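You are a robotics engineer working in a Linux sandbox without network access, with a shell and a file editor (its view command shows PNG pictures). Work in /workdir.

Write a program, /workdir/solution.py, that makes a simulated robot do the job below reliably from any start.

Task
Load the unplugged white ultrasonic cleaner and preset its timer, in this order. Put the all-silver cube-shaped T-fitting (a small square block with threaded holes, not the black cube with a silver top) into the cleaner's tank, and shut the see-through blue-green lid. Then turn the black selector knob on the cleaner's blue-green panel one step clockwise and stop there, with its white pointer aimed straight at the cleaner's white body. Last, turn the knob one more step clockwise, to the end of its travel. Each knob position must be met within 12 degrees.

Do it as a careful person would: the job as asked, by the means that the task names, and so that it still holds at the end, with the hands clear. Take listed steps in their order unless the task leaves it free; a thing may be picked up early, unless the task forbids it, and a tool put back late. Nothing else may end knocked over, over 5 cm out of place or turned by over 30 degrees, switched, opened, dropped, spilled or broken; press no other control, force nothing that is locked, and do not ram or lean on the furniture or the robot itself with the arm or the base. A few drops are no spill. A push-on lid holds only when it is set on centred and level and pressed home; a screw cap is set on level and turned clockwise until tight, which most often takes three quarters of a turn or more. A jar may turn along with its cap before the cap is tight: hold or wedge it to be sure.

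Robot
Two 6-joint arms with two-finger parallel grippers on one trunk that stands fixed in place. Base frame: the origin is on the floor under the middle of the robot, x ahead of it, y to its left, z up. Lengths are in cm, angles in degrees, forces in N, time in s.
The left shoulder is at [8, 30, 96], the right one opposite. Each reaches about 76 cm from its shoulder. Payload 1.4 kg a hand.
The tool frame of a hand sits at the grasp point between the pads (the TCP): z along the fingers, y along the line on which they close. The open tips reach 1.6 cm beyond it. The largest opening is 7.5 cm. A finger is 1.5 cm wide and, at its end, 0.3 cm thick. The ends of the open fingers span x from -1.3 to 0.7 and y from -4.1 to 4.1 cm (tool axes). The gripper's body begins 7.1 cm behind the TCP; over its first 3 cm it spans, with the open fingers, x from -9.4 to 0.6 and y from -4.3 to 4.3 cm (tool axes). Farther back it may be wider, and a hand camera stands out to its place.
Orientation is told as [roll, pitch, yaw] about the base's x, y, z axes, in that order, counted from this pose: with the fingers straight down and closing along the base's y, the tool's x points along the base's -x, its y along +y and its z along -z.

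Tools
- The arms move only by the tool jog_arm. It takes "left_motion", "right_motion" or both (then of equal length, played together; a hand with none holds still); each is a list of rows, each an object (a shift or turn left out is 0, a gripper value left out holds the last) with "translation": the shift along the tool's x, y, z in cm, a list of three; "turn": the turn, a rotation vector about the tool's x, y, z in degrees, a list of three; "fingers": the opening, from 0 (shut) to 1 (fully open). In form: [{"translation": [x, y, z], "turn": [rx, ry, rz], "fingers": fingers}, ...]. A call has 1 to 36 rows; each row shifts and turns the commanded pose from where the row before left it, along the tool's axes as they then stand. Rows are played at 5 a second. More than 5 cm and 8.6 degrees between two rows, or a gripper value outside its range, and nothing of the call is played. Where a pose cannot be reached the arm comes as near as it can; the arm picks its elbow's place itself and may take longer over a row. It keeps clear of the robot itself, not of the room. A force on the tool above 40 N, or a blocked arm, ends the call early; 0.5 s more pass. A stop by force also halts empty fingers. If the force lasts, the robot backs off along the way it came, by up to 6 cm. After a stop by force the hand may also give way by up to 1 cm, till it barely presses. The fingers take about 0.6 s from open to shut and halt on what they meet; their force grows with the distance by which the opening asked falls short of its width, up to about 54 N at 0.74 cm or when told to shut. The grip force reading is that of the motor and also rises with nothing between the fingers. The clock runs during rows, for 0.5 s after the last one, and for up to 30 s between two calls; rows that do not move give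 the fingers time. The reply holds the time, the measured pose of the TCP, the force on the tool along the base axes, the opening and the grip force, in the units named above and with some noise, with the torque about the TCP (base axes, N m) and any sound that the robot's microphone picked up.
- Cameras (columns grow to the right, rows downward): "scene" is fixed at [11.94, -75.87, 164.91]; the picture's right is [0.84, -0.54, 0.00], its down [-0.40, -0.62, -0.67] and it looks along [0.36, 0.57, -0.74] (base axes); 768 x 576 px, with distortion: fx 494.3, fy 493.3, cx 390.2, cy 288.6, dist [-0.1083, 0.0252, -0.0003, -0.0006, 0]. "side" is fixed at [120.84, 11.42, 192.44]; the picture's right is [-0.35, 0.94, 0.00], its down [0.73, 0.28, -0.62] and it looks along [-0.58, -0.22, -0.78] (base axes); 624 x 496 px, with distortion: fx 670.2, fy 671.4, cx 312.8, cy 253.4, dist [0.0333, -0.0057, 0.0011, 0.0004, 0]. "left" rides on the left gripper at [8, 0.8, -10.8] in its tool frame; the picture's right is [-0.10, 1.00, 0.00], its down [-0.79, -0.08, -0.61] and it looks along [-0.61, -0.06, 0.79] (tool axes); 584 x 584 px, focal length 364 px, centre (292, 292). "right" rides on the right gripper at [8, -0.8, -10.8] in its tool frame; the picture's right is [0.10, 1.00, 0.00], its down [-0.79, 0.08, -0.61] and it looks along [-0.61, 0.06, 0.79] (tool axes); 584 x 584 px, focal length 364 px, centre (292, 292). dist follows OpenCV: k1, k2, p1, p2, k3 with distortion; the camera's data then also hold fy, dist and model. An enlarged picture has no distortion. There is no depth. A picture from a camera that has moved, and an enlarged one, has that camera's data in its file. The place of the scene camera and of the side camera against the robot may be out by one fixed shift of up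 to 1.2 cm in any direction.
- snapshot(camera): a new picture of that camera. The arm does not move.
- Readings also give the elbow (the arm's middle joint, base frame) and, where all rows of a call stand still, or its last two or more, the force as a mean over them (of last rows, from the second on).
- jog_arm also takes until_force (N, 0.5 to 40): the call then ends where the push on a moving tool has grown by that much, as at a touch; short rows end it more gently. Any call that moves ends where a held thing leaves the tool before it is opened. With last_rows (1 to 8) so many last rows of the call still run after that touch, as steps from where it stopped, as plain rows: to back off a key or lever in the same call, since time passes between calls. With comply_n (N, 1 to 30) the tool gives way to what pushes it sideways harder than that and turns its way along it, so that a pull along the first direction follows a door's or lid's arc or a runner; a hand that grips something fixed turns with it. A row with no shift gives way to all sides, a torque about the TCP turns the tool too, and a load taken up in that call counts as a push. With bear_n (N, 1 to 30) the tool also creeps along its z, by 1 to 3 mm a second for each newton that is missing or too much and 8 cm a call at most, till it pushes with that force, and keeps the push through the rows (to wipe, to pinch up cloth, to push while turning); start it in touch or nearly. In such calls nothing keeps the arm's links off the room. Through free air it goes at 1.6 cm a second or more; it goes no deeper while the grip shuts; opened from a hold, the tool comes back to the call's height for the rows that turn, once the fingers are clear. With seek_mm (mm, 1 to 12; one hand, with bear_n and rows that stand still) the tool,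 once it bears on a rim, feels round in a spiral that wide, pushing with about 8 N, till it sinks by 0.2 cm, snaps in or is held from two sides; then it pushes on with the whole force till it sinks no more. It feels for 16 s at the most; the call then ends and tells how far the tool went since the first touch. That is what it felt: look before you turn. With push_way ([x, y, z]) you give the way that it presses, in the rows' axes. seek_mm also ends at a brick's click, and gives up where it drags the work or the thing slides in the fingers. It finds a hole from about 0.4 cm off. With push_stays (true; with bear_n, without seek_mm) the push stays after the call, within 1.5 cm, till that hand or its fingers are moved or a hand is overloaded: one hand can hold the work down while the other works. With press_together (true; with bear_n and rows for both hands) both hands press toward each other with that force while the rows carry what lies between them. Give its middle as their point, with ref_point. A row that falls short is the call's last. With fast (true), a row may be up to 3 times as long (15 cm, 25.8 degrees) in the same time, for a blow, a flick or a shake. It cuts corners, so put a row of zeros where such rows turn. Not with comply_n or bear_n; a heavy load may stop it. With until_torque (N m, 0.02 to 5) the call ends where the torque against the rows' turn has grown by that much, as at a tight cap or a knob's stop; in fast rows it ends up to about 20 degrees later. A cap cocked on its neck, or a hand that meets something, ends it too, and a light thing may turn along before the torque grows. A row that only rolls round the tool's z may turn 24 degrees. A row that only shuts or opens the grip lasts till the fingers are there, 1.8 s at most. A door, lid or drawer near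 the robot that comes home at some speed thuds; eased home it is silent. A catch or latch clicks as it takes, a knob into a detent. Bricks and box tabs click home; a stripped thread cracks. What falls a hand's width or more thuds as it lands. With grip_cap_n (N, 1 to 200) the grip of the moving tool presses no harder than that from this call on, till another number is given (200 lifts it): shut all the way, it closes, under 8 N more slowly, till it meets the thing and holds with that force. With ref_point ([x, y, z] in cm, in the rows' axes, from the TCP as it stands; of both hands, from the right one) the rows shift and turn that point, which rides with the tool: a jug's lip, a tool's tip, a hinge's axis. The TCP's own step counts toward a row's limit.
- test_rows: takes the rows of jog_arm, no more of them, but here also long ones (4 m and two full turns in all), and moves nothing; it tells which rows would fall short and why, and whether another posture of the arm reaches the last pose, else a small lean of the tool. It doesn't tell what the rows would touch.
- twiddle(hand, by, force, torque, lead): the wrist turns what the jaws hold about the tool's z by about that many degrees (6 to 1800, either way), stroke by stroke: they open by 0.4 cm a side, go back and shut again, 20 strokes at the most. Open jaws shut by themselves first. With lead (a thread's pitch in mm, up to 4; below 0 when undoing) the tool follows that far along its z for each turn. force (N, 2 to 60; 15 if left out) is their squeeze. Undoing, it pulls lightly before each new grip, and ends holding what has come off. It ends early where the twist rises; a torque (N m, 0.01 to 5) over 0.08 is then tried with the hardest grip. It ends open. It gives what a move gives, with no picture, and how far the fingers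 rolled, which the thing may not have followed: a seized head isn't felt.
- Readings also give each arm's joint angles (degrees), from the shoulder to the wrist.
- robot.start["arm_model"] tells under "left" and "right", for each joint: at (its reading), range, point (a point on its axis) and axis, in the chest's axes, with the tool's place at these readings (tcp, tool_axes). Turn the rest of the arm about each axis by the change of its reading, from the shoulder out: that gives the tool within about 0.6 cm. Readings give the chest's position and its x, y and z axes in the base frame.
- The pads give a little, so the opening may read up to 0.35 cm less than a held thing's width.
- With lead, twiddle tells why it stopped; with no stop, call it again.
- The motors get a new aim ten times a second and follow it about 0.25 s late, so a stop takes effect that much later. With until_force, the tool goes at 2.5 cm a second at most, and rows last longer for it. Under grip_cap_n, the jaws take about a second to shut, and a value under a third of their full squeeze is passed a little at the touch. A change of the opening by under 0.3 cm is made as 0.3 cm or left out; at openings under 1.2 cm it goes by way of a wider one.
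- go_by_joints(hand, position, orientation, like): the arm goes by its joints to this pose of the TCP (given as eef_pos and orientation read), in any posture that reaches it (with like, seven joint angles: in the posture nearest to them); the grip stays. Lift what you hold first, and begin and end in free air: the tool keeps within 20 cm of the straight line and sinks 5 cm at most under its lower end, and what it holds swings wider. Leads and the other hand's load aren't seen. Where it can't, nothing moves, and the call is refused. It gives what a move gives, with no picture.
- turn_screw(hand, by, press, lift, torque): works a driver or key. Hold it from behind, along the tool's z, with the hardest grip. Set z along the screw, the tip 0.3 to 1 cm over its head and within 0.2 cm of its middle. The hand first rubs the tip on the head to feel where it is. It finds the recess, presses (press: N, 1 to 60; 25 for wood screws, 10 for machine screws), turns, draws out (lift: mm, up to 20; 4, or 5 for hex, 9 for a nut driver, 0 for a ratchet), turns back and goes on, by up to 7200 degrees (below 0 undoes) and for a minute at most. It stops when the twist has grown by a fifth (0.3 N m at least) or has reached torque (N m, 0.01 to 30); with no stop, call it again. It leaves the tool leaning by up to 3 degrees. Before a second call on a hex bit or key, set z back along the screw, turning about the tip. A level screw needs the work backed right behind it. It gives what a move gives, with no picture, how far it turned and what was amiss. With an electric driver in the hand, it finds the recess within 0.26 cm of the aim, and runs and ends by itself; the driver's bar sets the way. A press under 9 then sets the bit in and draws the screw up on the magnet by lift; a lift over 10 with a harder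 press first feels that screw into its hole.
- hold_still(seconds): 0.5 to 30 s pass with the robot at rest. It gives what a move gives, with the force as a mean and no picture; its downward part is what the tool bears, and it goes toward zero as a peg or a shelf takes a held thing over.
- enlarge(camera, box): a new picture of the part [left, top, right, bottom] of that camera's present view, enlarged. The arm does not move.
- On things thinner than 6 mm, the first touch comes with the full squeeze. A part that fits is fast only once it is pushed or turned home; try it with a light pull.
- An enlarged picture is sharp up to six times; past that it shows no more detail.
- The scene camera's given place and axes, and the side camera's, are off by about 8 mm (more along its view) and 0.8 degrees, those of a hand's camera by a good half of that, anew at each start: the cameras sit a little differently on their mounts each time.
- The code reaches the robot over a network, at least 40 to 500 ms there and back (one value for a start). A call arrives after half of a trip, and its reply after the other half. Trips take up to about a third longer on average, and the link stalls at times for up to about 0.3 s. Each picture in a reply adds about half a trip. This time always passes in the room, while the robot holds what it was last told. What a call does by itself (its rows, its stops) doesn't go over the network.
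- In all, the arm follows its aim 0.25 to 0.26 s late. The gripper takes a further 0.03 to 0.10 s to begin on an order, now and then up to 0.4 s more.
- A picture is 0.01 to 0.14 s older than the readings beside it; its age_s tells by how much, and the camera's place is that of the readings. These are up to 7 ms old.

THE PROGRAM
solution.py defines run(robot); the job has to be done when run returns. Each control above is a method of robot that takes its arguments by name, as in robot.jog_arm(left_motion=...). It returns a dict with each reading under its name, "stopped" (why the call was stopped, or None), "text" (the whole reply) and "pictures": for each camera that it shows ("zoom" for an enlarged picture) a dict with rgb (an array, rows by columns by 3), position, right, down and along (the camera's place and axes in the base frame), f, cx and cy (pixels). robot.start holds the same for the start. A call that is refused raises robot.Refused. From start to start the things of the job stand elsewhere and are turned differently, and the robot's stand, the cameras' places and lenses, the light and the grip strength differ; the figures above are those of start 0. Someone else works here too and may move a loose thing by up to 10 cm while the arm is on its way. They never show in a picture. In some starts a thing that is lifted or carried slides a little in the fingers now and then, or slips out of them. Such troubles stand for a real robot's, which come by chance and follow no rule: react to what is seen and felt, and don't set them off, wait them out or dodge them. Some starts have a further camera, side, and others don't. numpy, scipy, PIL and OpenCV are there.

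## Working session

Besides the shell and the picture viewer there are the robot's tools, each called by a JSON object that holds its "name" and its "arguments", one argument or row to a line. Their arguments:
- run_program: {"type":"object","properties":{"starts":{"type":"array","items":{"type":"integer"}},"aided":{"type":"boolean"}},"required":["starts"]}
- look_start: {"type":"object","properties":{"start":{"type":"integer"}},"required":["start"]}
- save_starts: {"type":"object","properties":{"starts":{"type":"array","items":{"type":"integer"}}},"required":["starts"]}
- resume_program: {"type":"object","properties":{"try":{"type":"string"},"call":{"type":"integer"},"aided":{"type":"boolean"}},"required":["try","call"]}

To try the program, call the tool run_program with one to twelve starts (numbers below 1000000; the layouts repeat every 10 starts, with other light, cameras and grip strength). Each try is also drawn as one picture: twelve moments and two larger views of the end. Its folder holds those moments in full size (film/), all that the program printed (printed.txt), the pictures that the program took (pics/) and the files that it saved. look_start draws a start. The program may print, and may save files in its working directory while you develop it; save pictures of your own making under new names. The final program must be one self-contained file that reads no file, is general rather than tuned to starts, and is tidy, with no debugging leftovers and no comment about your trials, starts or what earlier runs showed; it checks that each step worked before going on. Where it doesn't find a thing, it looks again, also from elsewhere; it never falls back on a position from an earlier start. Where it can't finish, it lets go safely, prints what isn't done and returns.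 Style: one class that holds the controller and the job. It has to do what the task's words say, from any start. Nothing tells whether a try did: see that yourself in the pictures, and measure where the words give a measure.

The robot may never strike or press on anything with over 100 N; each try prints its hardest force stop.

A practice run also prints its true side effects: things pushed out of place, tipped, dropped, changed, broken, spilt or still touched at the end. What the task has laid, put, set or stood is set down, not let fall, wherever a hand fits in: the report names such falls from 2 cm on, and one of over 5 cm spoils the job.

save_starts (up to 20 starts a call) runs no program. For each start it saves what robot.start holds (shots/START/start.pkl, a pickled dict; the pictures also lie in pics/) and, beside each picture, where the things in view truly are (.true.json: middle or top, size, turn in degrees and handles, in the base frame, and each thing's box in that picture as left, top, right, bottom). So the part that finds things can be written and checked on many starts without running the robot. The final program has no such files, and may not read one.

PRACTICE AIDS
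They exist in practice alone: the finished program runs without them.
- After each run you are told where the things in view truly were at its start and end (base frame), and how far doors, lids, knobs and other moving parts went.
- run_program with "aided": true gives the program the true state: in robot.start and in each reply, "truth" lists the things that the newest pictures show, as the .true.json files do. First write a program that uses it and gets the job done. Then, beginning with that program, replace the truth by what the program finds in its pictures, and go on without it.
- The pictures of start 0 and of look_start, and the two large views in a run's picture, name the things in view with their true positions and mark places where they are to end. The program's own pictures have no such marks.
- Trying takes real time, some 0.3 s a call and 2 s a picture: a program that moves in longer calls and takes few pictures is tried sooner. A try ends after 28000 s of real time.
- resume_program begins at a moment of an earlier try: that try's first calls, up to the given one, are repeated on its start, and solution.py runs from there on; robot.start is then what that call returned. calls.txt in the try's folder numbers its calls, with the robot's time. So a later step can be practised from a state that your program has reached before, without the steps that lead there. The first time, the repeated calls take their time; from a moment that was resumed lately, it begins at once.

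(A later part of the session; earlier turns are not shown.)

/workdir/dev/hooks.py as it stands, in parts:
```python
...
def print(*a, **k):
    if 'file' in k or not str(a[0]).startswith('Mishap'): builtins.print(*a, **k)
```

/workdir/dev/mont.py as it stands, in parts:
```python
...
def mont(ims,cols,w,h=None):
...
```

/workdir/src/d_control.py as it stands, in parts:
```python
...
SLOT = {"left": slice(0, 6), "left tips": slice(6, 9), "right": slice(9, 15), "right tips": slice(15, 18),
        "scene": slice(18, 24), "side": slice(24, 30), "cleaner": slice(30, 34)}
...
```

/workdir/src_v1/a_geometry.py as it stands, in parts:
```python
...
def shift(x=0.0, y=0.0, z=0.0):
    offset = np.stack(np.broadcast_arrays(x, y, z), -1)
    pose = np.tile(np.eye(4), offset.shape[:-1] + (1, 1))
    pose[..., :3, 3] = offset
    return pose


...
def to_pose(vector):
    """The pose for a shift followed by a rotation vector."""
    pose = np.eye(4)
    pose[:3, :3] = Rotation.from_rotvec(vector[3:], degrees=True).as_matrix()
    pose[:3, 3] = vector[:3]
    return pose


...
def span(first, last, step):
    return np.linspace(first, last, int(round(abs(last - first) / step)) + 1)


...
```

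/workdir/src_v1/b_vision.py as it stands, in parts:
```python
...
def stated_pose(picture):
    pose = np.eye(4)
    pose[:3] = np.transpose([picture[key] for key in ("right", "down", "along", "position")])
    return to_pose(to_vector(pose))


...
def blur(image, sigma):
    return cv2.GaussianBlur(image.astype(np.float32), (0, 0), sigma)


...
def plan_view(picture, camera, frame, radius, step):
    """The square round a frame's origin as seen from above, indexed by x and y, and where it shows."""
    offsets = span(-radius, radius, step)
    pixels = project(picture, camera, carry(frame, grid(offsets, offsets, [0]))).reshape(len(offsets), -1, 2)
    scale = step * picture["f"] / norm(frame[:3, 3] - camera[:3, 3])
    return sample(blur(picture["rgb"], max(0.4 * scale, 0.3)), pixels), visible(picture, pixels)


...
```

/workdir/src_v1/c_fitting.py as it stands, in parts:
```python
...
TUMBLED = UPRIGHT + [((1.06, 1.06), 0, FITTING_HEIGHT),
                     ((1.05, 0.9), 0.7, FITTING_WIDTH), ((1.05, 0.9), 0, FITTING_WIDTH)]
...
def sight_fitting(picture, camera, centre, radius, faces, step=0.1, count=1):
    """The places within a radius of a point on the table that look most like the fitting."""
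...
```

```bash
cd /workdir; cat src/e_plans.py src/f_finding.py
```

```text
    # ------------------------------------------------------------ planning

    def plan_pick(self, hand, fitting, crowding=(0, 0)):
        """Poses that lead down to a fitting, given how crowded it is along its own y and x."""
        turns, angles = attitudes(span(0, 270, 90), span(-10, 60, 5), span(-15, 15, 2.5))
        poses = fitting @ shift(z=np.array([5.0, 0.0])) @ pinches(turns, FITTING_WIDTH)[:, None]
        cost = abs(angles[:, 1:] - BEST_LEAN) @ [0.01, 0.04] + np.where(angles[:, 0] % 180, *crowding[::-1])
        score, room, index = self.choose(hand, poses, cost, PICK_GAP, self.lid, 1.0)
        if crowding != (0, 0): self.note("plan_pick", hand, score, room, angles[index], np.array(crowding))  # DEV
        return Plan(score, hand, poses[index])

    def plan_handover(self, hand, spot):
        """Poses that lead the held fitting down to a spot, scored also by how well the other hand gets there."""
        grasp = self.pick.poses[-1]
        turns = turn("z", span(-180, 170, 10)) @ shift(*-grasp[:3, 3]) @ grasp
        poses = shift(*spot, self.table() + np.array([5.0, 0.1])) @ pinches(turns, FITTING_WIDTH)[:, None]
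        cost = 0.004 * abs(self.solve(hand, poses[:, -1])[:, -1])
        score, _, index = self.choose(hand, poses, cost, RELEASE_GAP, self.lid, 1.0)
        fitting = shift(*spot, self.table()) @ turn("z", bearing(turns[index, :, 1]))
        aloof = min(norm(spot - self.on_cleaner()[:2]), 25)
        return Plan(score + self.plan_pick(OTHER[hand], fitting).score + 0.02 * aloof, hand, poses[index])

    def plan_tank(self, hand, lean):
        """Poses that lead down to the tank's floor, for a fitting that is level at that pitch and roll."""
        turns, angles = attitudes(span(-180, 170, 10), span(-10, 45, 5), span(-30, 30, 7.5))
        tilt = norm(angles[:, 1:] - lean, axis=1)
        turns, tilt = turns[tilt < 25], tilt[tilt < 25]
        x, y = grid(span(-4, 4, 2), span(-1.5, 1.5, 1.5)).T
        floor = shift(x, y, TANK_FLOOR)[:, None] @ shift(z=0.01 * tilt) @ pinches(turns, FITTING_WIDTH)
        poses = self.cleaner() @ shift(z=np.array([8.5, 6.0, 3.0, 0.1])) @ floor.reshape(-1, 1, 4, 4)
        cost = np.add.outer(0.01 * np.hypot(x, y), 0.001 * tilt**2).ravel()
        score, room, index = self.choose(hand, poses, cost, RELEASE_GAP, self.lid, 1.2)
        self.note("plan_tank", hand, score, room, angles[norm(angles[:, 1:] - lean, axis=1) < 25][index % len(tilt)], x[index // len(tilt)], y[index // len(tilt)])  # DEV
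        return Plan(score, hand, poses[index])

    def plan_lid(self, hand, gap):
        """Poses that keep a corner of the lid between the open fingers all the way down."""
        angles = np.linspace(self.lid, 3, 9)[[0, 0, *range(9), 8]]
        backs = np.array([6, 3.5, *[0] * 9, 4])
        options = grid([-1, 1], [0, 180], span(-15, 90, 15), span(-50, 20, 10), span(10, 40, 10), span(-30, 30, 15))
        corner, flip, slant, first_tilt, last_tilt, lean = options.T[..., None]
        share = angles / LID_OPEN
        turns = (turn("x", -share * first_tilt) @ turn("y", share * lean) @ turn("z", corner * slant)
                 @ turn("x", -90 - (1 - share) * last_tilt) @ turn("z", flip))
        across = abs(turns[..., :3, 1]) * gap / 2
        x, y, dive = np.moveaxis(turns[..., :3, 2], -1, 0) / norm(turns[..., :2, 2], axis=-1)
        tips = shift(corner * (LID_HALF_WIDTH - LID_BITE - across[..., 0]) - backs * x,
                     LID_BITE - LID_LENGTH + across[..., 1] - backs * y,
                     np.where(angles > 60, dive * LID_BITE / 2, across[..., 2] - 0.2 + dive * LID_BITE))
        poses = lid_frame(angles) @ tips @ turns @ shift(z=-FINGER_TIP)
        lowest = carry(poses, finger_points(gap)[-36:])[..., 2].min(-1)
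        poses = self.cleaner() @ shift(z=(BODY_TOP + 0.25 - lowest).clip([0] * 11 + [-1])) @ poses
        cost = abs(options[:, 2:] - [45, 0, 20, 0]) @ [0.002, 0.01, 0.01, 0.01]
        lids = np.append(angles[:-2], [6, 0])
        score, room, index = self.choose(hand, poses, cost, gap, lids, 0.6, allowance=1.0 * (lids <= 60))
        self.note("plan_lid", hand, score, room, options[index])  # DEV
        return Plan(score, hand, poses[index])

    def plan_knob(self, hand, stroke):
        """Poses that come down on the knob, turn it clockwise by the stroke and leave it."""
        turns, angles = attitudes(span(-180, 175, 5), span(-40, 65, 5), span(-20, 20, 5))
        swings = shift(z=np.array([4, 0, 0, 0, 0, 0, 4])) @ turn("z", stroke * span(0.75, -0.75, 0.25).clip(-0.5, 0.5))
        poses = self.cleaner() @ shift(*KNOB, PANEL_TOP) @ swings @ pinches(turns, 2 * KNOB_RADIUS)[:, None]
        score, room, index = self.choose(hand, poses, abs(angles[:, 1:]) @ [0.002, 0.03], KNOB_GAP, self.lid, 0.9)
        self.note("plan_knob", hand, stroke, score, room, angles[index])  # DEV
        return Plan(score, hand, poses[index])

    # ------------------------------------------------------------ finding the fitting

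    def sight(self, picture, centre, radius, **options):
        return sight_fitting(picture, self.camera(picture), centre, radius, self.faces, **options)

    def distant_leads(self):
        """Poses where the fixed cameras see something like the fitting, above all where that is new."""
        ranked = []
        for name in self.fixed_cameras:
            picture = self.photo(name)
            first = self.first_views.setdefault(name, picture)
            brighter = (blur(picture["rgb"], 2) - blur(first["rgb"], 2)).min(-1) * (first["mask"] == 0)
            for score, pose, _ in self.sight(picture, np.array([50, 0, self.table()]), 65, step=0.2, count=40):
                pixel = project(picture, self.camera(picture), pose[None, None, :3, 3] + [0, 0, FITTING_HEIGHT])
                ranked.append((score + 0.2 * (sample(brighter, pixel).item() > 25), pose))
        self.note("leads", *[(round(float(s), 2), *p[:2, 3].round().tolist()) for s, p in sorted(ranked, key=lambda lead: -lead[0])[:4]])  # DEV
        return [pose for _, pose in sorted(ranked, key=lambda lead: -lead[0])]

    def leads(self):
        """Round by round, poses on the table that are worth a close look for the fitting."""
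        if self.fitting is not None:
            yield [self.fitting]
        self.park(*HANDS)
        for _ in range(4):
            yield self.distant_leads()
        near = (self.cleaner() if self.fitting is None else self.fitting)[:2, 3]
        sweep = grid(span(40, 68, 14), span(-42, 42, 14))
        for place in sweep[np.argsort(norm(sweep - near, axis=1))]:
            yield [shift(*place, self.table())]

    def find_fitting(self, favour):
        """Find the fitting and plan its pick, with the hand that suits best after each one's favour."""
        searched = []
        for leads in self.leads():
            for lead in leads:
                place = lead[:3, 3]
                score, hand = max((self.plan_pick(hand, lead).score + favour[hand], hand) for hand in HANDS)
                if score > -np.inf and all(norm(place - other) > 4 for other in searched):
                    break
            else:
                continue
            searched.append(place)
            self.take_up(hand)
            self.set_gap(hand, FULL_GAP)
            self.aim_camera(hand, place, 24, steep=True)
            looks = []
            for _, pose, _ in self.sight(self.photo(hand), np.append(place[:2], self.table()), 12, count=3):
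                picture = self.photo(hand, pose[:3, 3] + [0, 0, FITTING_HEIGHT], 6)
                looks.append((self.sight(picture, pose[:3, 3], 1)[0], picture))
                self.keep("tee", picture, score=looks[-1][0].score, at=looks[-1][0].pose[:3, 3], face=TUMBLED.index(looks[-1][0].face), yaw=bearing(looks[-1][0].pose[:, 0]))  # DEV
                if looks[-1][0].score > 0.89:
                    break
            (score, pose, face), picture = max(looks, key=lambda look: look[0].score)
            if score > 0.84:
                self.fitting, self.faces = pose, [face]
                return best_of([self.plan_pick(hand, pose, self.crowding(picture))], "the fitting")
        self.faces = TUMBLED
        raise RuntimeError("the fitting was not found")

    def crowding(self, picture):
        """How much is in the fingers' way, for closing along the fitting's y and along its x."""
        step, radius = 0.15, 4.5
        view, _ = plan_view(picture, self.camera(picture), self.fitting @ shift(z=1.3), radius, step)
        self.table_colour = np.median(view[view.min(-1) < np.percentile(view.min(-1), 70)], axis=0)
        taken = ~bare_table(view, self.table_colour)
        x, y = abs(np.indices(taken.shape) * step - radius)
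        fingers = (x < 1.2) & (y > 1.6) & (y < PICK_GAP / 2 + 1)
        return 4 * taken[fingers].mean(), 4 * taken[fingers.T].mean()

    def recheck_fitting(self, hand):
        """Look at the fitting on the way down; gives the shift by which it lies beside its known place."""
        before = self.fitting[:3, 3]
        picture = self.photo(hand, before + [0, 0, FITTING_HEIGHT], 4.5)
        score, pose, _ = self.sight(picture, before, 1.6)[0]
        self.keep("near", picture, score=score, off=pose[:3, 3] - before)  # DEV
        if score < 0.6:
            raise RuntimeError("the fitting is no longer where it lay")
        ray = pose[:3, 3] + [0, 0, FITTING_HEIGHT] - self.camera(picture)[:3, 3]
        error = pose[:3, 3] - before
        correction = shift(*error - ray * (ray @ error) / (ray @ ray))
        self.fitting = correction @ self.fitting
        return correction

    def find_free_spots(self, hand):
        """Bare places on the table, about midway between the fitting and the cleaner."""
        step, radius = 0.3, 15
        for nearer in (13, 20, 5):
            middle = np.append((self.fitting + self.cleaner())[:2, 3] / 2 - [nearer, 0], self.table())
            self.aim_camera(hand, middle, 30)
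            picture = self.photo(hand)
            view, seen = plan_view(picture, self.camera(picture), shift(*middle), radius, step)
            bare = cv2.medianBlur((bare_table(view, self.table_colour) & seen).astype(np.uint8), 3)
            room = step * cv2.distanceTransform(np.pad(bare[1:-1, 1:-1], 1), cv2.DIST_L2, 5)[::8, ::8]
            self.keep("spots", picture, room=room.max(), middle=middle, bare=bare, view=view)  # DEV
            if room.max() > 3.5:
                return middle[:2] - radius + 8 * step * np.argwhere(room > max(3.5, 0.7 * room.max()))
        raise RuntimeError("no free place is seen on the table")

    def tank_is_loaded(self):
        hand, floor = self.working_hand(), self.on_cleaner(0, 0, TANK_FLOOR)
        for twist in (0, -70, 70):
            self.aim_camera(hand, floor, 24, twist, steep=True)
            self.check_cleaner(hand)
            picture = self.photo(hand, floor, 9)
            contrast = tank_contrast(picture, inv(self.cleaner()) @ self.camera(picture))
            self.keep("tank", picture, contrast=contrast * 10)  # DEV
            if contrast > 0.11:
                return True
        return False
```

```bash
cd /workdir; cat src/g_steps.py; cat dev/hooks.py dev/exp6.py dev/b.sh dev/ed.py dev/s.py dev/l.sh
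```

```text
    # ------------------------------------------------------------ the fitting

    def begin(self, plan, gap=None):
        """Bring a hand to the first pose of a plan, which is also where it goes back to after a mishap."""
        if gap:
            self.set_gap(plan.hand, gap)
        self.travel(plan.hand, self.solve(plan.hand, plan.poses[0]))
        self.refuge = plan.hand, plan.poses[0]

    def withdraw(self):
        (hand, pose), self.refuge = self.refuge, None
        self.slide(hand, pose)

    def grips(self, hand):
        return 1.5 < self.gap(hand) < 3.1 and self.reading[f"{hand}_grasp_force"] > 3

    def pick_fitting(self, able, favour):
        """Find the fitting and lift it, favouring the hands that are able to reach into the tank."""
        plan = self.find_fitting({hand: favour * (hand in able) for hand in HANDS})
        _, hand, poses = plan
        if hand not in able and self.free_spots is None:
            self.free_spots = self.find_free_spots(hand)
        self.begin(plan, PICK_GAP)
        for height in (2.4, 0):
            poses = self.recheck_fitting(hand) @ poses
            self.settle(hand, shift(z=height) @ poses[-1])
        self.keep("last", self.photo(hand, self.fitting[:3, 3], 4.5))  # DEV
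        self.refuge, self.faces = (hand, poses[0]), TUMBLED
        self.set_gap(hand, 0, grip_cap_n=200)
        if not self.grips(hand):
            raise RuntimeError("the fingers missed the fitting")
        self.holder, self.pick = hand, plan._replace(poses=poses)
        self.withdraw()

    def set_down(self, pose):
        """Lower the fitting to a pose of the tool, let go of it and go back up."""
        hand = self.holder
        self.settle(hand, pose, 0.35)
        if not self.grips(hand):
            raise RuntimeError("the fitting left the fingers")
        self.set_gap(hand, max(RELEASE_GAP, self.gap(hand) + 0.7))
        self.let_go()
        self.withdraw()

    def let_go(self):
        """Note that the fitting has left the hand and lies about under it."""
        tool = self.tool(self.holder) @ shift(*PAD)
        self.holder, self.fitting = None, shift(*tool[:2, 3], self.table()) @ turn("z", bearing(tool[:, 1]))

    def load_tank(self):
        if self.pick and not self.holder and norm((self.fitting - self.cleaner())[:2, 3]) < 14 and self.tank_is_loaded():
            return
        reach = {hand: self.plan_tank(hand, BEST_LEAN).score for hand in HANDS}
        able = [hand for hand in HANDS if reach[hand] >= min(0.4, max(reach.values()) - 0.15)]
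        if not self.holder:
            self.pick_fitting(able, 0.25)
        if self.holder not in able and self.free_spots is not None:
            plan = best_of((self.plan_handover(self.holder, spot) for spot in self.free_spots), "the free place")
            self.note("handover", plan.score, plan.poses[-1, :3, 3], len(self.free_spots))  # DEV
            self.begin(plan)
            self.set_down(plan.poses[-1])
            self.pick_fitting(able, 9)
        plan = best_of([self.plan_tank(self.holder, lean_of(self.pick.poses[-1]))], "the tank")
        self.begin(plan)
        self.set_down(self.corrected(plan)[-1])
        if not self.tank_is_loaded():
            raise RuntimeError("the fitting is not seen in the tank")

    def corrected(self, plan):
        """A plan's poses after a last look at the cleaner."""
        before = self.cleaner()
        self.check_cleaner(plan.hand)
        return self.cleaner() @ inv(before) @ plan.poses

    # ------------------------------------------------------------ the lid

    def look_at_lid(self, hand):
        """The lid's angle."""
        self.aim_camera(hand, self.on_cleaner(), 30)
        for name in [hand, *self.fixed_cameras]:
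            picture = self.photo(name, self.on_cleaner(), 20)
            if self.measure_cleaner(picture):
                angle, strength = read_lid(picture, inv(self.cleaner()) @ self.camera(picture))
                self.keep("lid", picture, angle=angle, strength=strength)  # DEV
                if strength > 0.2:
                    return angle if angle > 4 else 0
        raise RuntimeError("the lid is not seen")

    def shut_lid(self):
        for gap in LID_GAPS:
            plans = [self.plan_lid(hand, gap) for hand in sorted(HANDS, key=self.is_parked)]
            if max(plan.score for plan in plans) > 0.2:
                break
        hand = best_of(plans, "the lid").hand
        self.take_up(hand)
        plan = best_of([self.plan_lid(hand, gap)], "the lid")
        self.begin(plan, gap)
        _, near, *arc, home, out = self.corrected(plan)
        self.settle(hand, near, 0.4)
        self.slide(hand, arc[0])
        self.follow(hand, self.solve(hand, np.array(arc[1:])), 5)
        self.refuge = hand, shift(z=4) @ out
        self.slide(hand, home, 2)
        onto_rim = shift(z=home[2, 3] - self.tool(hand)[2, 3] - 0.4)
        self.slide(hand, onto_rim @ home, 1)
        self.slide(hand, onto_rim @ out, 1.5)
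        self.lid = 0
        self.withdraw()
        self.lid = self.look_at_lid(hand)
        if self.lid:
            raise RuntimeError("the lid is still open")

    # ------------------------------------------------------------ the knob

    def look_at_knob(self, hand):
        """The pointer's angle, seen with the hand off the knob."""
        for twist in (0, -60, 60):
            self.aim_camera(hand, self.on_cleaner(*KNOB, KNOB_TOP), 22, twist, steep=True)
            self.check_cleaner(hand)
            for name in [hand, *self.fixed_cameras]:
                picture = self.photo(name, self.on_cleaner(*KNOB, KNOB_TOP), 3.5)
                angle = read_pointer(picture, inv(self.cleaner()) @ self.camera(picture))
                self.keep("knob", picture, angle=np.nan if angle is None else angle)  # DEV
                if angle is not None and abs(angle) < 70:
                    return angle
        raise RuntimeError("the knob's pointer is not seen")

    def turn_knob(self, wanted):
        """Turn the knob clockwise by that angle, or by as much of it as there is room for."""
        for strokes in (1, 2, 3):
            plans = [self.plan_knob(hand, wanted / strokes) for hand in sorted(HANDS, key=self.is_parked)]
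            if max(plan.score for plan in plans) > 0.4:
                break
        hand = best_of(plans, "the knob").hand
        self.take_up(hand)
        plan = best_of([self.plan_knob(hand, wanted / strokes)], "the knob")
        self.begin(plan, KNOB_GAP)
        _, grasp, *swing, above = self.corrected(plan)
        self.settle(hand, grasp)
        self.set_gap(hand, 0, grip_cap_n=15)
        if not self.grips(hand):
            raise RuntimeError("the fingers missed the knob")
        self.follow(hand, self.solve(hand, np.array(swing)), 4)
        self.refuge = hand, above
        self.set_gap(hand, KNOB_GAP)
        self.withdraw()

    def set_knob(self, goal, beyond=0.0):
        """Turn the knob till its pointer is seen at the goal, aiming that far beyond it."""
        for _ in range(7):
            angle = self.look_at_knob(self.working_hand())
            if abs(goal - angle) < 5:
                return
            self.turn_knob(goal - angle + beyond)
        raise RuntimeError("the knob does not come to its step")

    # ------------------------------------------------------------ the whole job

    def prepare(self):
        """Calibrate the hands' cameras, clear the view and find the cleaner."""
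        for hand in HANDS:
            if hand not in self.mount:
                fits = [self.calibrate_mount(hand)]
                self.follow(hand, np.array([self.joints(hand) - [0, 25, 0, 0, 0, 0], PARKED[hand]]))
                fits.append(self.calibrate_mount(hand))
                self.mount[hand] = max(fits, key=lambda fit: fit[0])[1]
        self.find_cleaner()

    def recover(self):
        """After a mishap: free the hand, go back to free air and see where the cleaner stands."""
        if self.holder and not self.grips(self.holder):
            self.let_go()
        for hand in HANDS:
            if hand != self.holder and self.gap(hand) < RELEASE_GAP:
                self.set_gap(hand, KNOB_GAP)
        if self.refuge:
            self.withdraw()
        if not any(self.measure_cleaner(self.photo(name, self.on_cleaner(), 17)) for name in self.fixed_cameras):
            self.find_cleaner()

    def stand_clear(self):
        """Put the fitting back if it is still held, and raise both arms."""
        if self.holder:
            self.begin(self.pick)
            self.set_down(self.pick.poses[-1])
        self.park(*HANDS)

    def attempt(self, step):
        """Do a step, beginning it anew after each mishap; tells whether it got done."""
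        for mishaps in range(7):
            try:
                if mishaps:
                    self.recover()
                step()
                return True
            except (RuntimeError, self.robot.Refused) as mishap:
                self.note("MISHAP", mishap)  # DEV
                print(f"Mishap: {mishap}.")
        return False

    def run(self):
        steps = {"finding the cleaner": self.prepare,
                 "putting the fitting into the tank": self.load_tank,
                 "shutting the lid": self.shut_lid,
                 "turning the knob one step": lambda: self.set_knob(KNOB_STEPS[0]),
                 "turning the knob to its end": lambda: self.set_knob(KNOB_STEPS[1], beyond=2)}
        for done, step in enumerate(steps.values()):
            if not self.attempt(step):
                print("Not done:", ", ".join(list(steps)[done:]))
                break
        else:
            print("The fitting is in the tank, the lid is shut and the timer is set.")
        self.attempt(self.stand_clear)


def run(robot):
    CleanerJob(robot).run()
import pickle, time, traceback
np.set_printoptions(suppress=True, precision=2, linewidth=200)
class Spy:
    def __init__(s, robot):
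        s.r = robot; s.start = robot.start; s.Refused = robot.Refused; s.n = 0; s.f = open('log.txt', 'w'); s.T = {}; s.see(robot.start)
    def see(s, o):
        for t in o.get('truth') or []:
            if t['name'].startswith(('tee', 'cleaner', 'ultra')):
                k = [t.get(a) for a in ('centre', 'yaw', 'tilt', 'now')]
                if k != [s.T.get(t['name'], {}).get(a) for a in ('centre', 'yaw', 'tilt', 'now')]: print('   TRUTH', t['name'], k, file=s.f)
                s.T[t['name']] = t
    def __getattr__(s, name):
        def call(**k):
            o = getattr(s.r, name)(**k); s.n += 1
            h = 'left' if 'left_motion' in k else 'right'
            ex = {a: (len(b) if 'motion' in a else b) for a, b in k.items()}
            print(f'#{s.n}', name, ex, *([o['t'], o[h + '_eef_pos'], 'F', o[h + '_wrist_force'], 'M', o[h + '_moment'], 'gap', o[h + '_finger_gap'], o[h + '_grasp_force'], o['stopped'],
                  [l for l in o['text'].split('\n') if not l.startswith(('left_', 'right_', 'chest', 't:')) and 'joints allow' not in l]] if 't' in o else []), file=s.f, flush=True)
            s.see(o); return o
        return call
KEPT = []
def _note(self, *a): print('  ', *[str(np.round(x, 2) if isinstance(x, float) else x).replace('\n', '') for x in a], file=self.robot.f, flush=True)
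def _keep(self, kind, picture, **k):
    KEPT.append(dict(kind=kind, n=self.robot.n, picture=picture, pose=self.camera(picture), state=self.state.copy(), truth=dict(self.robot.T), **k))
    self.note('keep', len(KEPT) - 1, kind, picture['camera'], {a: np.round(b, 2).tolist() for a, b in k.items() if np.size(b) < 7})
CleanerJob.note = _note; CleanerJob.keep = _keep
_run = run
def run(robot):
    spy = Spy(robot)
    try: _run(spy)
    except Exception: traceback.print_exc(file=spy.f); print(traceback.format_exc()[-200:])
    finally: spy.f.flush(); pickle.dump(KEPT, open('kept.pkl', 'wb'))

import builtins
def print(*a, **k):
    if 'file' in k or not str(a[0]).startswith('Mishap'): builtins.print(*a, **k)

_jog=CleanerJob.jog
def jog(s,hand,rows,aim,**o):
    if s.holder and len(rows)>11 and not hasattr(s,'slipped'):
        s.slipped=1; n=2+int(s.robot.start['pictures']['scene']['rgb'].sum())%int(len(rows)*.45)
        s.reading=s.robot.jog_arm(**{hand+'_motion':rows[:n]+[{'fingers':.45}]*2+[{'fingers':0}]*2}); s.aim[hand]=s.read_joints(hand); s.note('INJECT',n,len(rows)); raise RuntimeError('injected slip')
    _jog(s,hand,rows,aim,**o)
CleanerJob.jog=jog
#!/bin/sh
cd /workdir; cat src/[a-g]_*.py $1 dev/hooks.py > solution.py; python3 -c "compile(open('solution.py').read(),'s','exec')"
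def sub(f,a,b):
    s=open(f).read(); assert s.count(a)==1,(f,a,s.count(a)); open(f,'w').write(s.replace(a,b))
def between(f,a,b,new):
    s=open(f).read(); i=s.index(a); j=s.index(b,i) if b else len(s); open(f,'w').write(s[:i]+new+s[j:])
A,B,C,D,E,F,G=['/workdir/src/'+n+'.py' for n in 'a_geometry b_vision c_fitting d_control e_plans f_finding g_steps'.split()]
import sys,re,glob,ast,numpy as np
for r in sorted(sum([glob.glob(f'/workdir/runs/{a}*') for a in sys.argv[1:]],[])):
    L=open(r+'/log.txt').read().split('\n'); g=lambda p:[float(m.group(1)) for l in L for m in [re.search(p,l)] if m]
    f=lambda v,n=2:' '.join(f'{x:.{n}f}'.replace('0.','.',1) if abs(x)<1 else f'{x:.{n}f}' for x in v)
    print(r.split('/')[-1],'| tee',f(g(r"keep \d+ tee.*'score': ([-\d.]+)")),'| near',f(g(r"keep \d+ near.*'score': ([-\d.]+)")),'| tank',f(g(r"'contrast': ([-\d.]+)"),1),'| lid',f(g(r"lid .*'angle': ([-\d.]+)"),0),'| knob',f(g(r"knob .*'angle': ([-\d.nan]+)"),0),
      '| share',f(sorted(g(r"'share': ([-\d.]+)"))[:3]),'| chi',f(sorted(g(r"learn.*\] ([\d.]+)"))[-3:],0),'| lack',f(sorted(g(r"travel \w+ ([-\d.]+)"))[-1:],1))
    ev=[]
    for l in L:
        if 'MISHAP' in l or 'Error' in l: ev.append(l.strip()[:70])
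        if l.startswith('#') and not l.endswith('[]') and l.endswith(']'):
            t=l[l.rindex(" ["):]
            if 'click' not in t or 'thud' in t: ev.append(l.split()[0]+t[:90])
    if ev: print('    ',*ev,sep=' ; ')
#!/bin/sh
grep -v "TRUTH ultrasonic cleaner [cp]" /workdir/runs/$1/log.txt | sed -e "s/jog_arm {'\(.\)[a-z]*_motion': /\1/" -e 's/  */ /g' -e 's/None//g' -e 's/ M \[[^]]*\]//' -e 's/ q \[.*//' -e 's/ \[\]$//' | cut -c1-${2:-150} | grep -v -e travel -e enlarge -e snapshot -e ' lag '
```

```bash
cd /workdir; cat dev/stub.py; grep -n -e MISHAP -e "travel" -e plan_pick runs/015_start25/log.txt | cut -c1-170 | tail -32; ls runs/015_start25/pics | head -80 | tr '\n' ' '
```

```text
import glob,pickle,time,sys
exec(''.join(open(f).read() for f in sorted(glob.glob('/workdir/src/[a-g]_*.py'))))
np.set_printoptions(suppress=True,precision=2,linewidth=200)
LAY=[((64.2,-38),(57.7,-6.8),-41),((60.7,-34.5),(55.6,5.5),18),((60.7,-34.5),(48.1,-4.5),-57),((64.2,-31),(59.4,8),-180),((64.2,-31),(48,4.5),-136),((60.7,-34.5),(45.3,-3.6),-133),((64.2,-31),(59.5,13.8),-34),((60.7,-34.5),(53.2,-1.1),-111),((67.8,-27.4),(59.4,10.9),-49),((60.7,-34.5),(50.6,1.9),-118)]
CleanerJob.note=lambda s,*a:print('  ',*[np.round(x,2) if isinstance(x,float) else x for x in a])
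CleanerJob.keep=lambda s,*a,**k:None
class R0: start=pickle.load(open('/workdir/shots/0/start.pkl','rb'))
def job(c,y):
    j=CleanerJob(R0); C=shift(*c,76)@turn('z',y)@shift(y=2.2); j.state[SLOT['cleaner']]=*C[:3,3],y; return j
28:   travel right -4.63 1 0.0 0.0 0.0 0.0
38:   travel right -5.67 1 0.0 0.0 0.0 0.0
45:   travel right -5.21 1 0.0 0.0 0.0 0.0
53:   travel right -0.4 9 0.0 7.0 15.0 0.0
59:   plan_pick right 0.73 4.38 [ 0. 25.  0.] [0.25 1.91]
61:   travel right -0.7 1 0.0 0.0 0.0 0.0
99:   travel right 0.0 29 0.0 21.0 15.0 0.0
104:   MISHAP injected slip
113:   travel right 0.18 2 0.0 7.0 0.0 0.0
123:   travel right -2.11 1 0.0 0.0 0.0 0.0
131:   travel right -1.98 1 0.0 0.0 0.0 0.0
146:   travel right -2.06 1 0.0 0.0 0.0 0.0
161:   travel right -4.03 1 0.0 0.0 0.0 0.0
167:   plan_pick right -0.01 1.0 [180.  -10.   12.5] [0.14 1.05]
169:   travel right 0.01 4 0.0 0.0 15.0 0.0
203:   travel right 3.46 196 42.0 42.0 15.0 30.0
204:   MISHAP the right arm finds no free way
212:   travel right 3.46 196 42.0 42.0 15.0 30.0
213:   MISHAP the right arm finds no free way
220:   travel right 3.46 196 42.0 42.0 15.0 30.0
221:   MISHAP the right arm finds no free way
229:   travel right 3.46 196 42.0 42.0 15.0 30.0
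230:   MISHAP the right arm finds no free way
237:   travel right 3.46 196 42.0 42.0 15.0 30.0
238:   MISHAP the right arm finds no free way
245:   travel right 3.46 196 42.0 42.0 15.0 30.0
246:   MISHAP the right arm finds no free way
247:   travel right 0.0 1 0.0 0.0 0.0 0.0
267:   travel right 0.71 196 42.0 42.0 15.0 30.0
000_left.json 000_left.png 000_right.json 000_right.png 000_scene.json 000_scene.png 000_side.json 000_side.png 001_left.json 001_left.png 003_left.json 003_left.png 005_right.json 005_right.png 008_right.json 008_right.png 009_scene.json 009_scene.png 010_zoom.json 010_zoom.png 011_scene.json 011_scene.png 012_side.json 012_side.png 015_right.json 015_right.png 017_right.json 017_right.png 020_right.json 020_right.png 024_right.json 024_right.png 025_zoom.json 025_zoom.png 029_zoom.json 029_zoom.png 036_zoom.json 036_zoom.png 041_zoom.json 041_zoom.png 047_zoom.json 047_zoom.png 051_right.json 051_right.png 052_zoom.json 052_zoom.png 053_zoom.json 053_zoom.png 054_zoom.json 054_zoom.png 057_scene.json 057_scene.png 058_side.json 058_side.png 062_right.json 062_right.png 063_zoom.json 063_zoom.png 064_zoom.json 064_zoom.png 065_zoom.json 065_zoom.png 066_scene.json 066_scene.png 067_side.json 067_side.png 071_right.json 071_right.png 072_zoom.json 072_zoom.png 073_zoom.json 073_zoom.png 074_zoom.json 074_zoom.png 075_scene.json 075_scene.png 076_side.json 076_side.png 080_right.json 080_right.png 
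```

```bash
cd /workdir; cat dev/kv.py dev/t_tum.py; for s in 20 23 24 25 27 28; do echo == $s; grep -e leads -e INJECT -e "TRUTH tee" runs/015_start$s/log.txt | cut -c1-150 | uniq | head -12; done
```

```text
import pickle,cv2,sys
sys.path.insert(0,'/workdir/dev'); from mont import mont
kinds=sys.argv[1].split(','); cols,w=int(sys.argv[2]),int(sys.argv[3]); ims=[]
for r in sys.argv[4:]:
    for i,k in enumerate(pickle.load(open(f'{r}/kept.pkl','rb'))):
        if k['kind'] in kinds or str(i) in kinds or k['kind']+':'+k['picture']['camera'] in kinds:
            im=k['picture']['rgb'][...,::-1].copy(); cv2.putText(im,f"{r.split('start')[-1]}:{i}",(5,34),0,1.3,(0,255,0),3); ims.append(im)
cv2.imwrite('/workdir/dev/m0.png',mont(ims,cols,w,w))
exec(open('dev/stub.py').read())
for r in ['010_start17','010_start14','010_start16','010_start10']:
    K=pickle.load(open(f'runs/{r}/kept.pkl','rb'))
    for i,k in enumerate(K):
        if k['kind'] not in('tee','near','whole'): continue
        if r!='010_start17' and (k['picture']['camera'] not in HANDS or k['kind']=='near' or i>20): continue
        t=k['truth']['tee fitting']
        S=sight_fitting(k['picture'],k['pose'],np.array([*t['centre'][:2],76.]),12,TUMBLED,.1,6)
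        print(r[-2:],i,k['kind'],k['picture']['camera'],t.get('tilt'),*[f"{s.score:.2f}f{TUMBLED.index(s.face)}@{norm(s.pose[:2,3]-t['centre'][:2]):.1f}" for s in S])
== 20
   TRUTH tee fitting [[64.2, -38.0, 77.0], -127.0, 0, None]
   leads (0.95, 65.0, -38.0) (0.91, 65.0, -40.0) (0.82, 47.0, -38.0) (0.76, 48.0, -41.0)
   TRUTH tee fitting [[64.4, -38.0, 77.1], -126.0, 9, None]
   TRUTH tee fitting [[63.7, -37.9, 79.8], -126.0, 7, None]
   TRUTH tee fitting [[64.2, -30.8, 77.0], -140.0, 0, None]
   INJECT 4 18
   leads (1.07, 64.0, -31.0) (0.97, 63.0, -28.0) (0.95, 66.0, -35.0) (0.95, 64.0, -29.0)
   leads (1.0, 63.0, -28.0) (0.89, 65.0, -31.0) (0.87, 67.0, -36.0) (0.83, 47.0, -39.0)
   leads (1.06, 64.0, -31.0) (0.95, 63.0, -28.0) (0.94, 66.0, -35.0) (0.86, 67.0, -36.0)
   leads (1.06, 64.0, -31.0) (0.97, 63.0, -28.0) (0.95, 66.0, -35.0) (0.95, 64.0, -29.0)
   leads (1.08, 64.0, -31.0) (0.98, 63.0, -28.0) (0.95, 64.0, -29.0) (0.94, 67.0, -35.0)
   leads (1.0, 63.0, -28.0) (0.89, 65.0, -31.0) (0.88, 67.0, -36.0) (0.84, 47.0, -39.0)
== 23
   TRUTH tee fitting [[64.2, -31.0, 77.0], -127.0, 0, None]
   leads (0.92, 65.0, -30.0) (0.92, 63.0, -31.0) (0.87, 45.0, -32.0) (0.79, 48.0, -32.0)
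   TRUTH tee fitting [[64.3, -31.0, 77.0], -127.0, 0, None]
   TRUTH tee fitting [[64.1, -31.0, 80.8], -127.0, 1, None]
   TRUTH tee fitting [[61.5, -29.7, 77.2], 121.0, 90, None]
   INJECT 2 12
   TRUTH tee fitting [[61.6, -29.6, 77.2], 128.0, 90, None]
   TRUTH tee fitting [[60.4, -29.7, 79.9], -178.0, 87, None]
   TRUTH tee fitting [[41.9, -8.7, 82.8], -55.0, 88, None]
   TRUTH tee fitting [[42.0, -8.6, 81.0], -41.0, 88, None]
   TRUTH tee fitting [[41.5, -8.7, 78.8], -69.0, 89, None]
   TRUTH tee fitting [[41.4, -8.6, 77.6], -63.0, 89, None]
== 24
   TRUTH tee fitting [[64.2, -31.0, 77.0], -127.0, 0, None]
   leads (0.91, 63.0, -32.0) (0.91, 63.0, -32.0) (0.73, 63.0, -23.0) (0.7, 97.0, -40.0)
   TRUTH tee fitting [[64.4, -30.9, 77.1], -126.0, 4, None]
   TRUTH tee fitting [[63.4, -30.8, 79.2], -126.0, 2, None]
   TRUTH tee fitting [[64.6, -11.6, 77.2], 128.0, 90, None]
   INJECT 10 24
   TRUTH tee fitting [[64.6, -11.6, 77.2], -77.0, 90, None]
== 25
   TRUTH tee fitting [[60.7, -34.5, 77.0], -127.0, 0, None]
   leads (0.94, 62.0, -35.0) (0.93, 60.0, -35.0) (0.87, 43.0, -36.0) (0.76, 98.0, 9.0)
   TRUTH tee fitting [[60.1, -34.4, 80.0], -127.0, 2, None]
   TRUTH tee fitting [[49.2, -17.2, 77.2], 166.0, 90, None]
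   INJECT 9 24
   leads (1.05, 50.0, -17.0) (0.93, 63.0, -32.0) (0.88, 60.0, -26.0) (0.87, 94.0, -42.0)
   leads (1.07, 50.0, -17.0) (0.93, 63.0, -32.0) (0.87, 94.0, -42.0) (0.85, 43.0, -36.0)
   leads (1.01, 50.0, -17.0) (0.93, 63.0, -32.0) (0.88, 94.0, -42.0) (0.87, 60.0, -26.0)
   TRUTH tee fitting [[49.3, -17.3, 77.4], 163.0, 78, None]
   TRUTH tee fitting [[48.7, -17.4, 80.7], 163.0, 79, None]
   TRUTH tee fitting [[48.8, -17.4, 80.7], 163.0, 79, None]
   TRUTH tee fitting [[48.8, -17.4, 80.8], 163.0, 79, None]
== 27
   TRUTH tee fitting [[60.7, -34.5, 77.0], -127.0, 0, None]
   leads (0.96, 60.0, -34.0) (0.87, 60.0, -34.0) (0.86, 43.0, -35.0) (0.72, 98.0, -46.0)
   TRUTH tee fitting [[60.8, -34.5, 77.0], -127.0, 0, None]
   TRUTH tee fitting [[60.2, -34.6, 77.0], -124.0, 0, None]
   TRUTH tee fitting [[60.1, -34.6, 77.0], -124.0, 0, None]
   TRUTH tee fitting [[59.6, -34.5, 80.0], -124.0, 2, None]
   TRUTH tee fitting [[52.8, -22.4, 77.2], -139.0, 90, None]
   INJECT 6 17
   leads (1.05, 53.0, -23.0) (1.03, 52.0, -21.0) (0.88, 63.0, -32.0) (0.86, 60.0, -27.0)
== 28
   TRUTH tee fitting [[67.8, -27.4, 77.0], -127.0, 0, None]
   leads (0.95, 67.0, -26.0) (0.89, 69.0, -28.0) (0.81, 50.0, -28.0) (0.75, 46.0, -38.0)
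   TRUTH tee fitting [[67.9, -27.5, 77.0], -126.0, 1, None]
   TRUTH tee fitting [[67.2, -27.4, 79.7], -126.0, 1, None]
   TRUTH tee fitting [[66.6, -26.1, 77.0], -129.0, 0, None]
   INJECT 2 14
   TRUTH tee fitting [[66.5, -26.2, 77.0], -129.0, 0, None]
   TRUTH tee fitting [[66.0, -26.3, 80.2], -129.0, 2, None]
   TRUTH tee fitting [[48.6, -8.8, 81.8], -70.0, 1, None]
   TRUTH tee fitting [[49.1, -8.5, 81.0], -70.0, 1, None]
   TRUTH tee fitting [[48.7, -8.5, 78.4], -69.0, 1, None]
   TRUTH tee fitting [[48.6, -8.5, 77.2], -69.0, 0, None]
```

```bash
cd /workdir; cat > dev/t_chg.py <<'EOF'
exec(open('dev/stub.py').read())
import json,re
sys.path.insert(0,'dev'); from mont import mont
def load(p):
    d=json.load(open(p[:-4]+'.json')); d['rgb']=cv2.imread(p)[...,::-1].copy(); return d
ims=[]
for r in ['015_start20','015_start25','015_start27']:
    K=pickle.load(open(f'runs/{r}/kept.pkl','rb'))
    for name in ('scene','side'):
        P=sorted(glob.glob(f'runs/{r}/pics/*_{name}.png'))
        if len(P)<3: continue
        P=[p for p in P if int(p.split('/')[-1][:3])>=11]
        a,b=load(P[0]),load(P[1]); print(r,name,P[0][-14:],P[1][-14:],a.keys() if not ims else '')
        st=K[-1]['state']; cam=stated_pose(a)@to_pose(st[SLOT[name]])
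        fr=shift(60,-25,77.5)
        va,_=plan_view(a,cam,fr,20,.15); vb,_=plan_view(b,cam,fr,20,.15)
        d=(blur(vb,4)-blur(va,4)).min(-1)
        print(d.max(),np.argwhere(d==d.max())*.15-20+[60,-25], np.percentile(abs(d),[50,90,99]))
        ims+=[va[...,::-1].astype(np.uint8),vb[...,::-1].astype(np.uint8),np.dstack([(128+2*d).clip(0,255)]*3).astype(np.uint8)]
cv2.imwrite('dev/m0.png',mont(ims,6,250,250))
EOF
python3 dev/t_chg.py
```

```text
015_start20 scene /052_scene.png /061_scene.png dict_keys(['position', 'right', 'down', 'along', 'f', 'cx', 'cy', 'fy', 'dist', 'model', 'age_s', 'rgb'])
47.86405 [[ 80.05 -39.9 ]] [ 5.86 16.24 37.51]
015_start20 side s/011_side.png s/053_side.png 
81.601906 [[ 65.2  -31.05]] [ 0.35  1.27 27.23]
015_start25 scene /011_scene.png /057_scene.png 
106.95919 [[ 49.6  -17.55]] [ 0.46  1.77 18.28]
015_start25 side s/012_side.png s/058_side.png 
31.125473 [[ 49.15 -18.75]] [0.27 0.94 9.97]Traceback (most recent call last):
  File "/workdir/dev/t_chg.py", line 13, in <module>
    a,b=load(P[0]),load(P[1]); print(r,name,P[0][-14:],P[1][-14:],a.keys() if not ims else '')
                        ~^^^
IndexError: list index out of range
```

View /workdir/dev/m0.png

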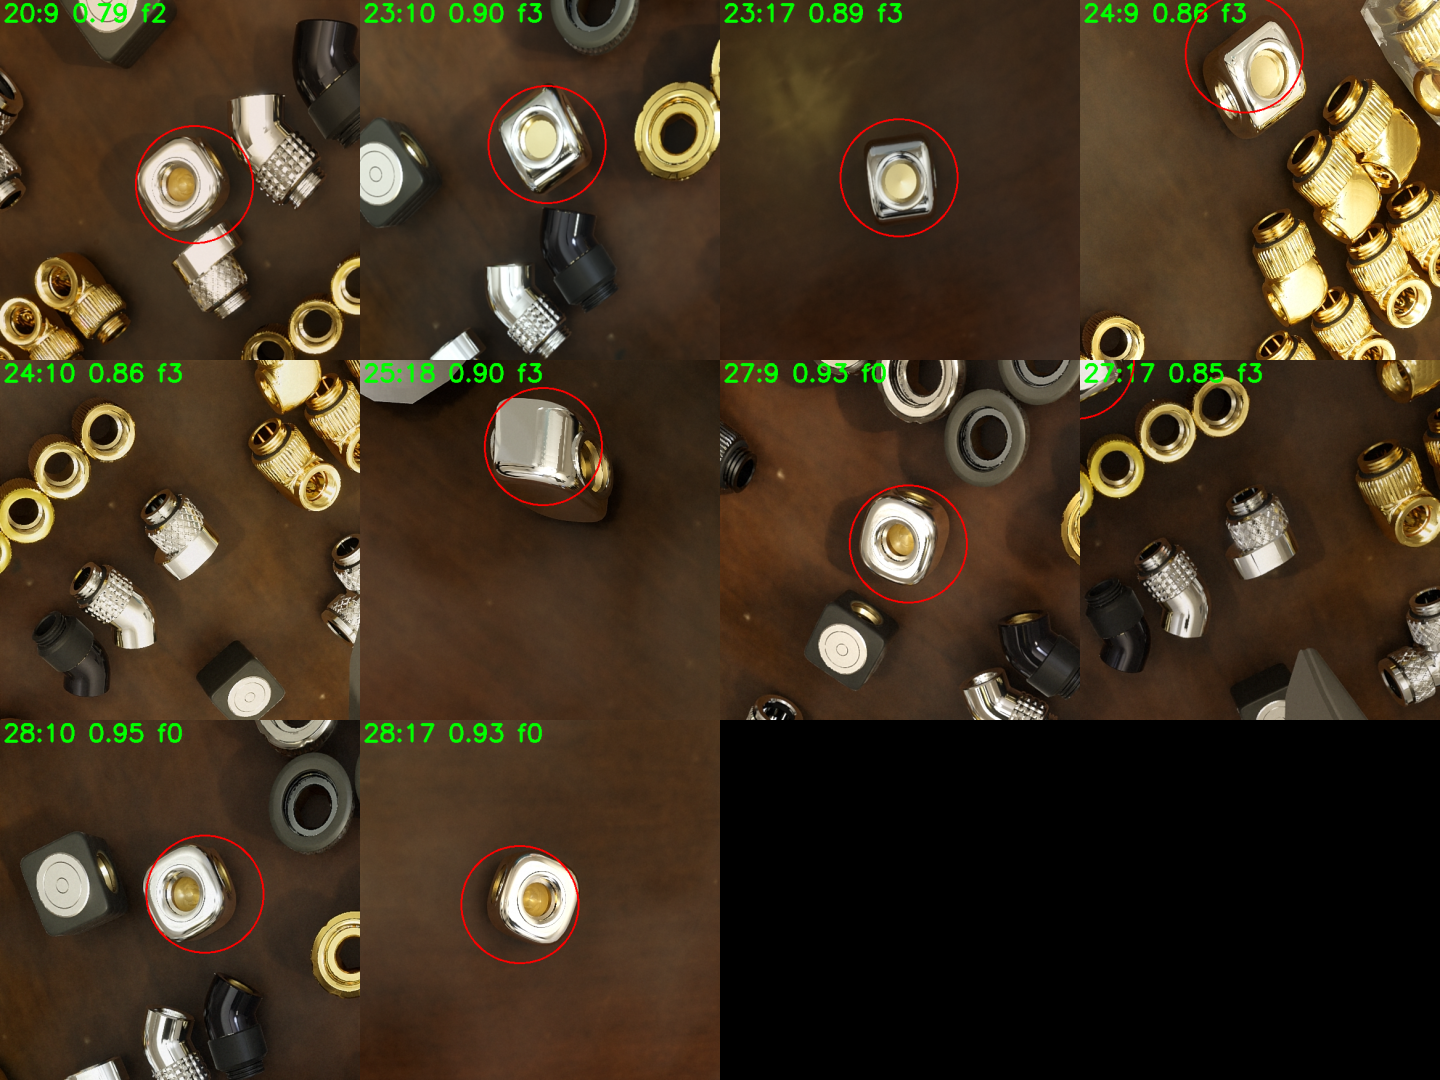

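```bash
cd /workdir; sed -i 's/>=11\]/>=10]/' dev/t_chg.py; python3 dev/t_chg.py
```

```text
015_start20 scene /010_scene.png /052_scene.png dict_keys(['position', 'right', 'down', 'along', 'f', 'cx', 'cy', 'fy', 'dist', 'model', 'age_s', 'rgb'])
96.72474 [[ 64.9 -31.5]] [ 0.4   1.29 32.4 ]
015_start20 side s/011_side.png s/053_side.png 
81.601906 [[ 65.2  -31.05]] [ 0.35  1.27 27.23]
015_start25 scene /011_scene.png /057_scene.png 
106.95919 [[ 49.6  -17.55]] [ 0.46  1.77 18.28]
015_start25 side s/012_side.png s/058_side.png 
31.125473 [[ 49.15 -18.75]] [0.27 0.94 9.97]
015_start27 scene /010_scene.png /079_scene.png 
100.91874 [[ 53.05 -22.35]] [ 0.49  4.2  64.84]
015_start27 side s/011_side.png s/080_side.png 
83.563286 [[ 51.85 -22.05]] [ 0.41  1.38 19.32]
```

View /workdir/dev/m0.png

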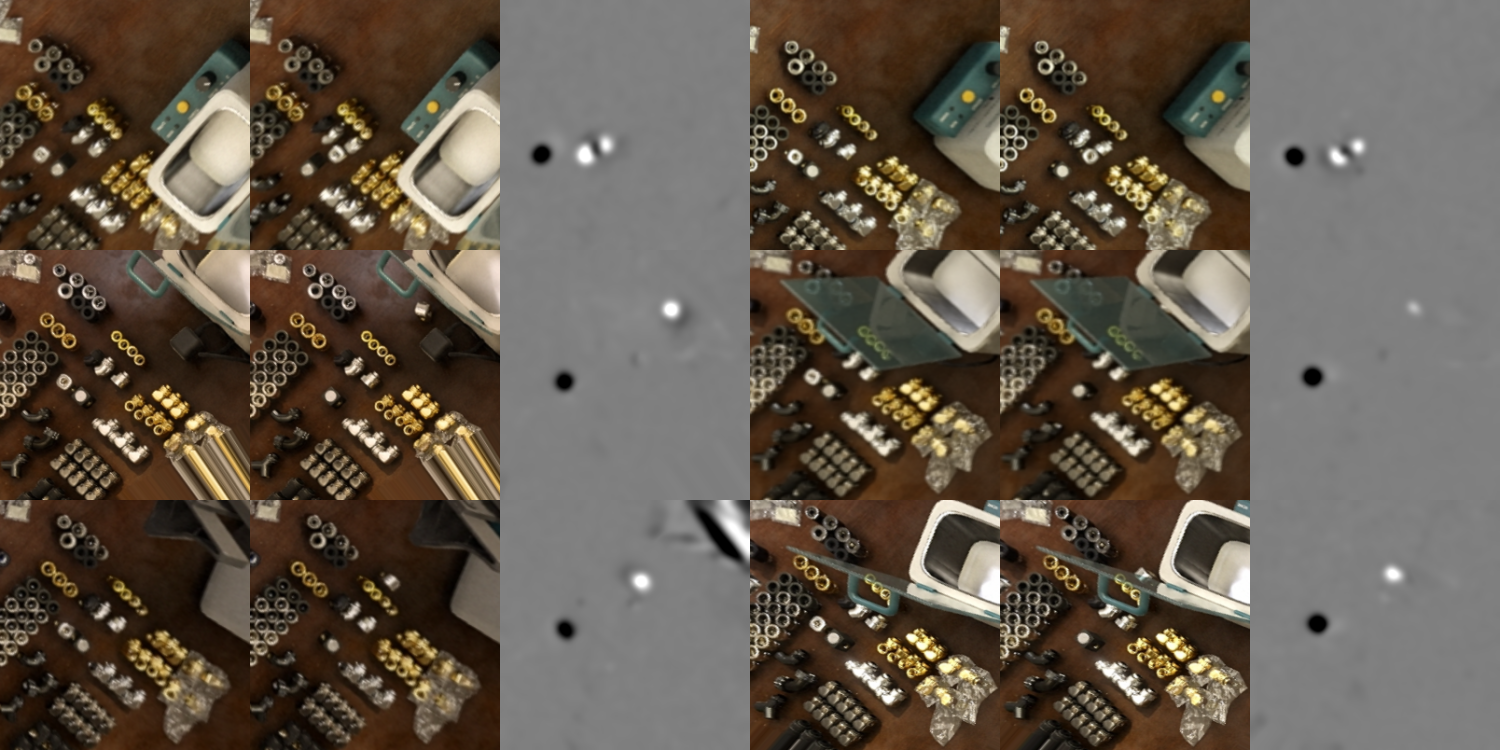

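```bash
cd /workdir; cat > dev/t_mask.py <<'EOF'
exec(open('dev/stub.py').read())
import os
if not os.path.exists('dev/tees.pkl'):
    D=[]
    for r in sorted(glob.glob('runs/01[2-5]_*')):
        K=pickle.load(open(f'{r}/kept.pkl','rb')); seen=[]
        for i,k in enumerate(K):
            if k['kind']!='tee': continue
            t=k['truth']['tee fitting']; at=np.array(k['at']); key=np.r_[at[:2],t['centre'][:2],k['pose'][:2,3]/4]
            if any(norm(key-o)<1 for o in seen): continue
            seen.append(key); D.append(dict(name=r[-2:]+':'+str(i),picture=k['picture'],pose=k['pose'],at=at,d=norm(at[:2]-t['centre'][:2]),tilt=t.get('tilt')))
    pickle.dump(D,open('dev/tees.pkl','wb'))
D=pickle.load(open('dev/tees.pkl','rb')); print(len(D),sum(d['d']<1.4 for d in D),cv2.__version__)
mt=cv2.matchTemplate
from multiprocessing import Pool
def f(a):
    R,i=a; d=D[i]
    if R:
        o=span(-1.8,1.8,.1); m=(np.hypot(*np.meshgrid(o,o))<R).astype(np.float32)
        cv2.matchTemplate=lambda a,b,c:np.nan_to_num(mt(a,b,c,mask=m))
    else: cv2.matchTemplate=mt
    return [sight_fitting(d['picture'],d['pose'],d['at'],1,[F])[0].score for F in TUMBLED]
cv2.setNumThreads(1)
for R in (0,1.8,1.6):
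    S=np.array(Pool(4).map(f,[(R,i) for i in range(len(D))]))
    up=np.array([d['d']<1.4 and d['tilt']<30 for d in D]); tu=np.array([d['d']<1.4 and d['tilt']>30 for d in D]); no=np.array([d['d']>2 for d in D])
    print(R,'upright f0',np.sort(S[up,0])[:8],'tumbled',np.sort(S[tu].max(1))[:8]); 
    for k in range(4): print('    false',k,np.sort(S[no,k])[::-1][:8])
EOF
nproc; time python3 dev/t_mask.py
```

```text
2Traceback (most recent call last):
  File "/workdir/dev/t_mask.py", line 6, in <module>
    K=pickle.load(open(f'{r}/kept.pkl','rb')); seen=[]
                  ~~~~^^^^^^^^^^^^^^^^^^^^^^
FileNotFoundError: [Errno 2] No such file or directory: 'runs/014_start20/kept.pkl'

real	0m1.103s
user	0m0.730s
sys	0m0.412s
```

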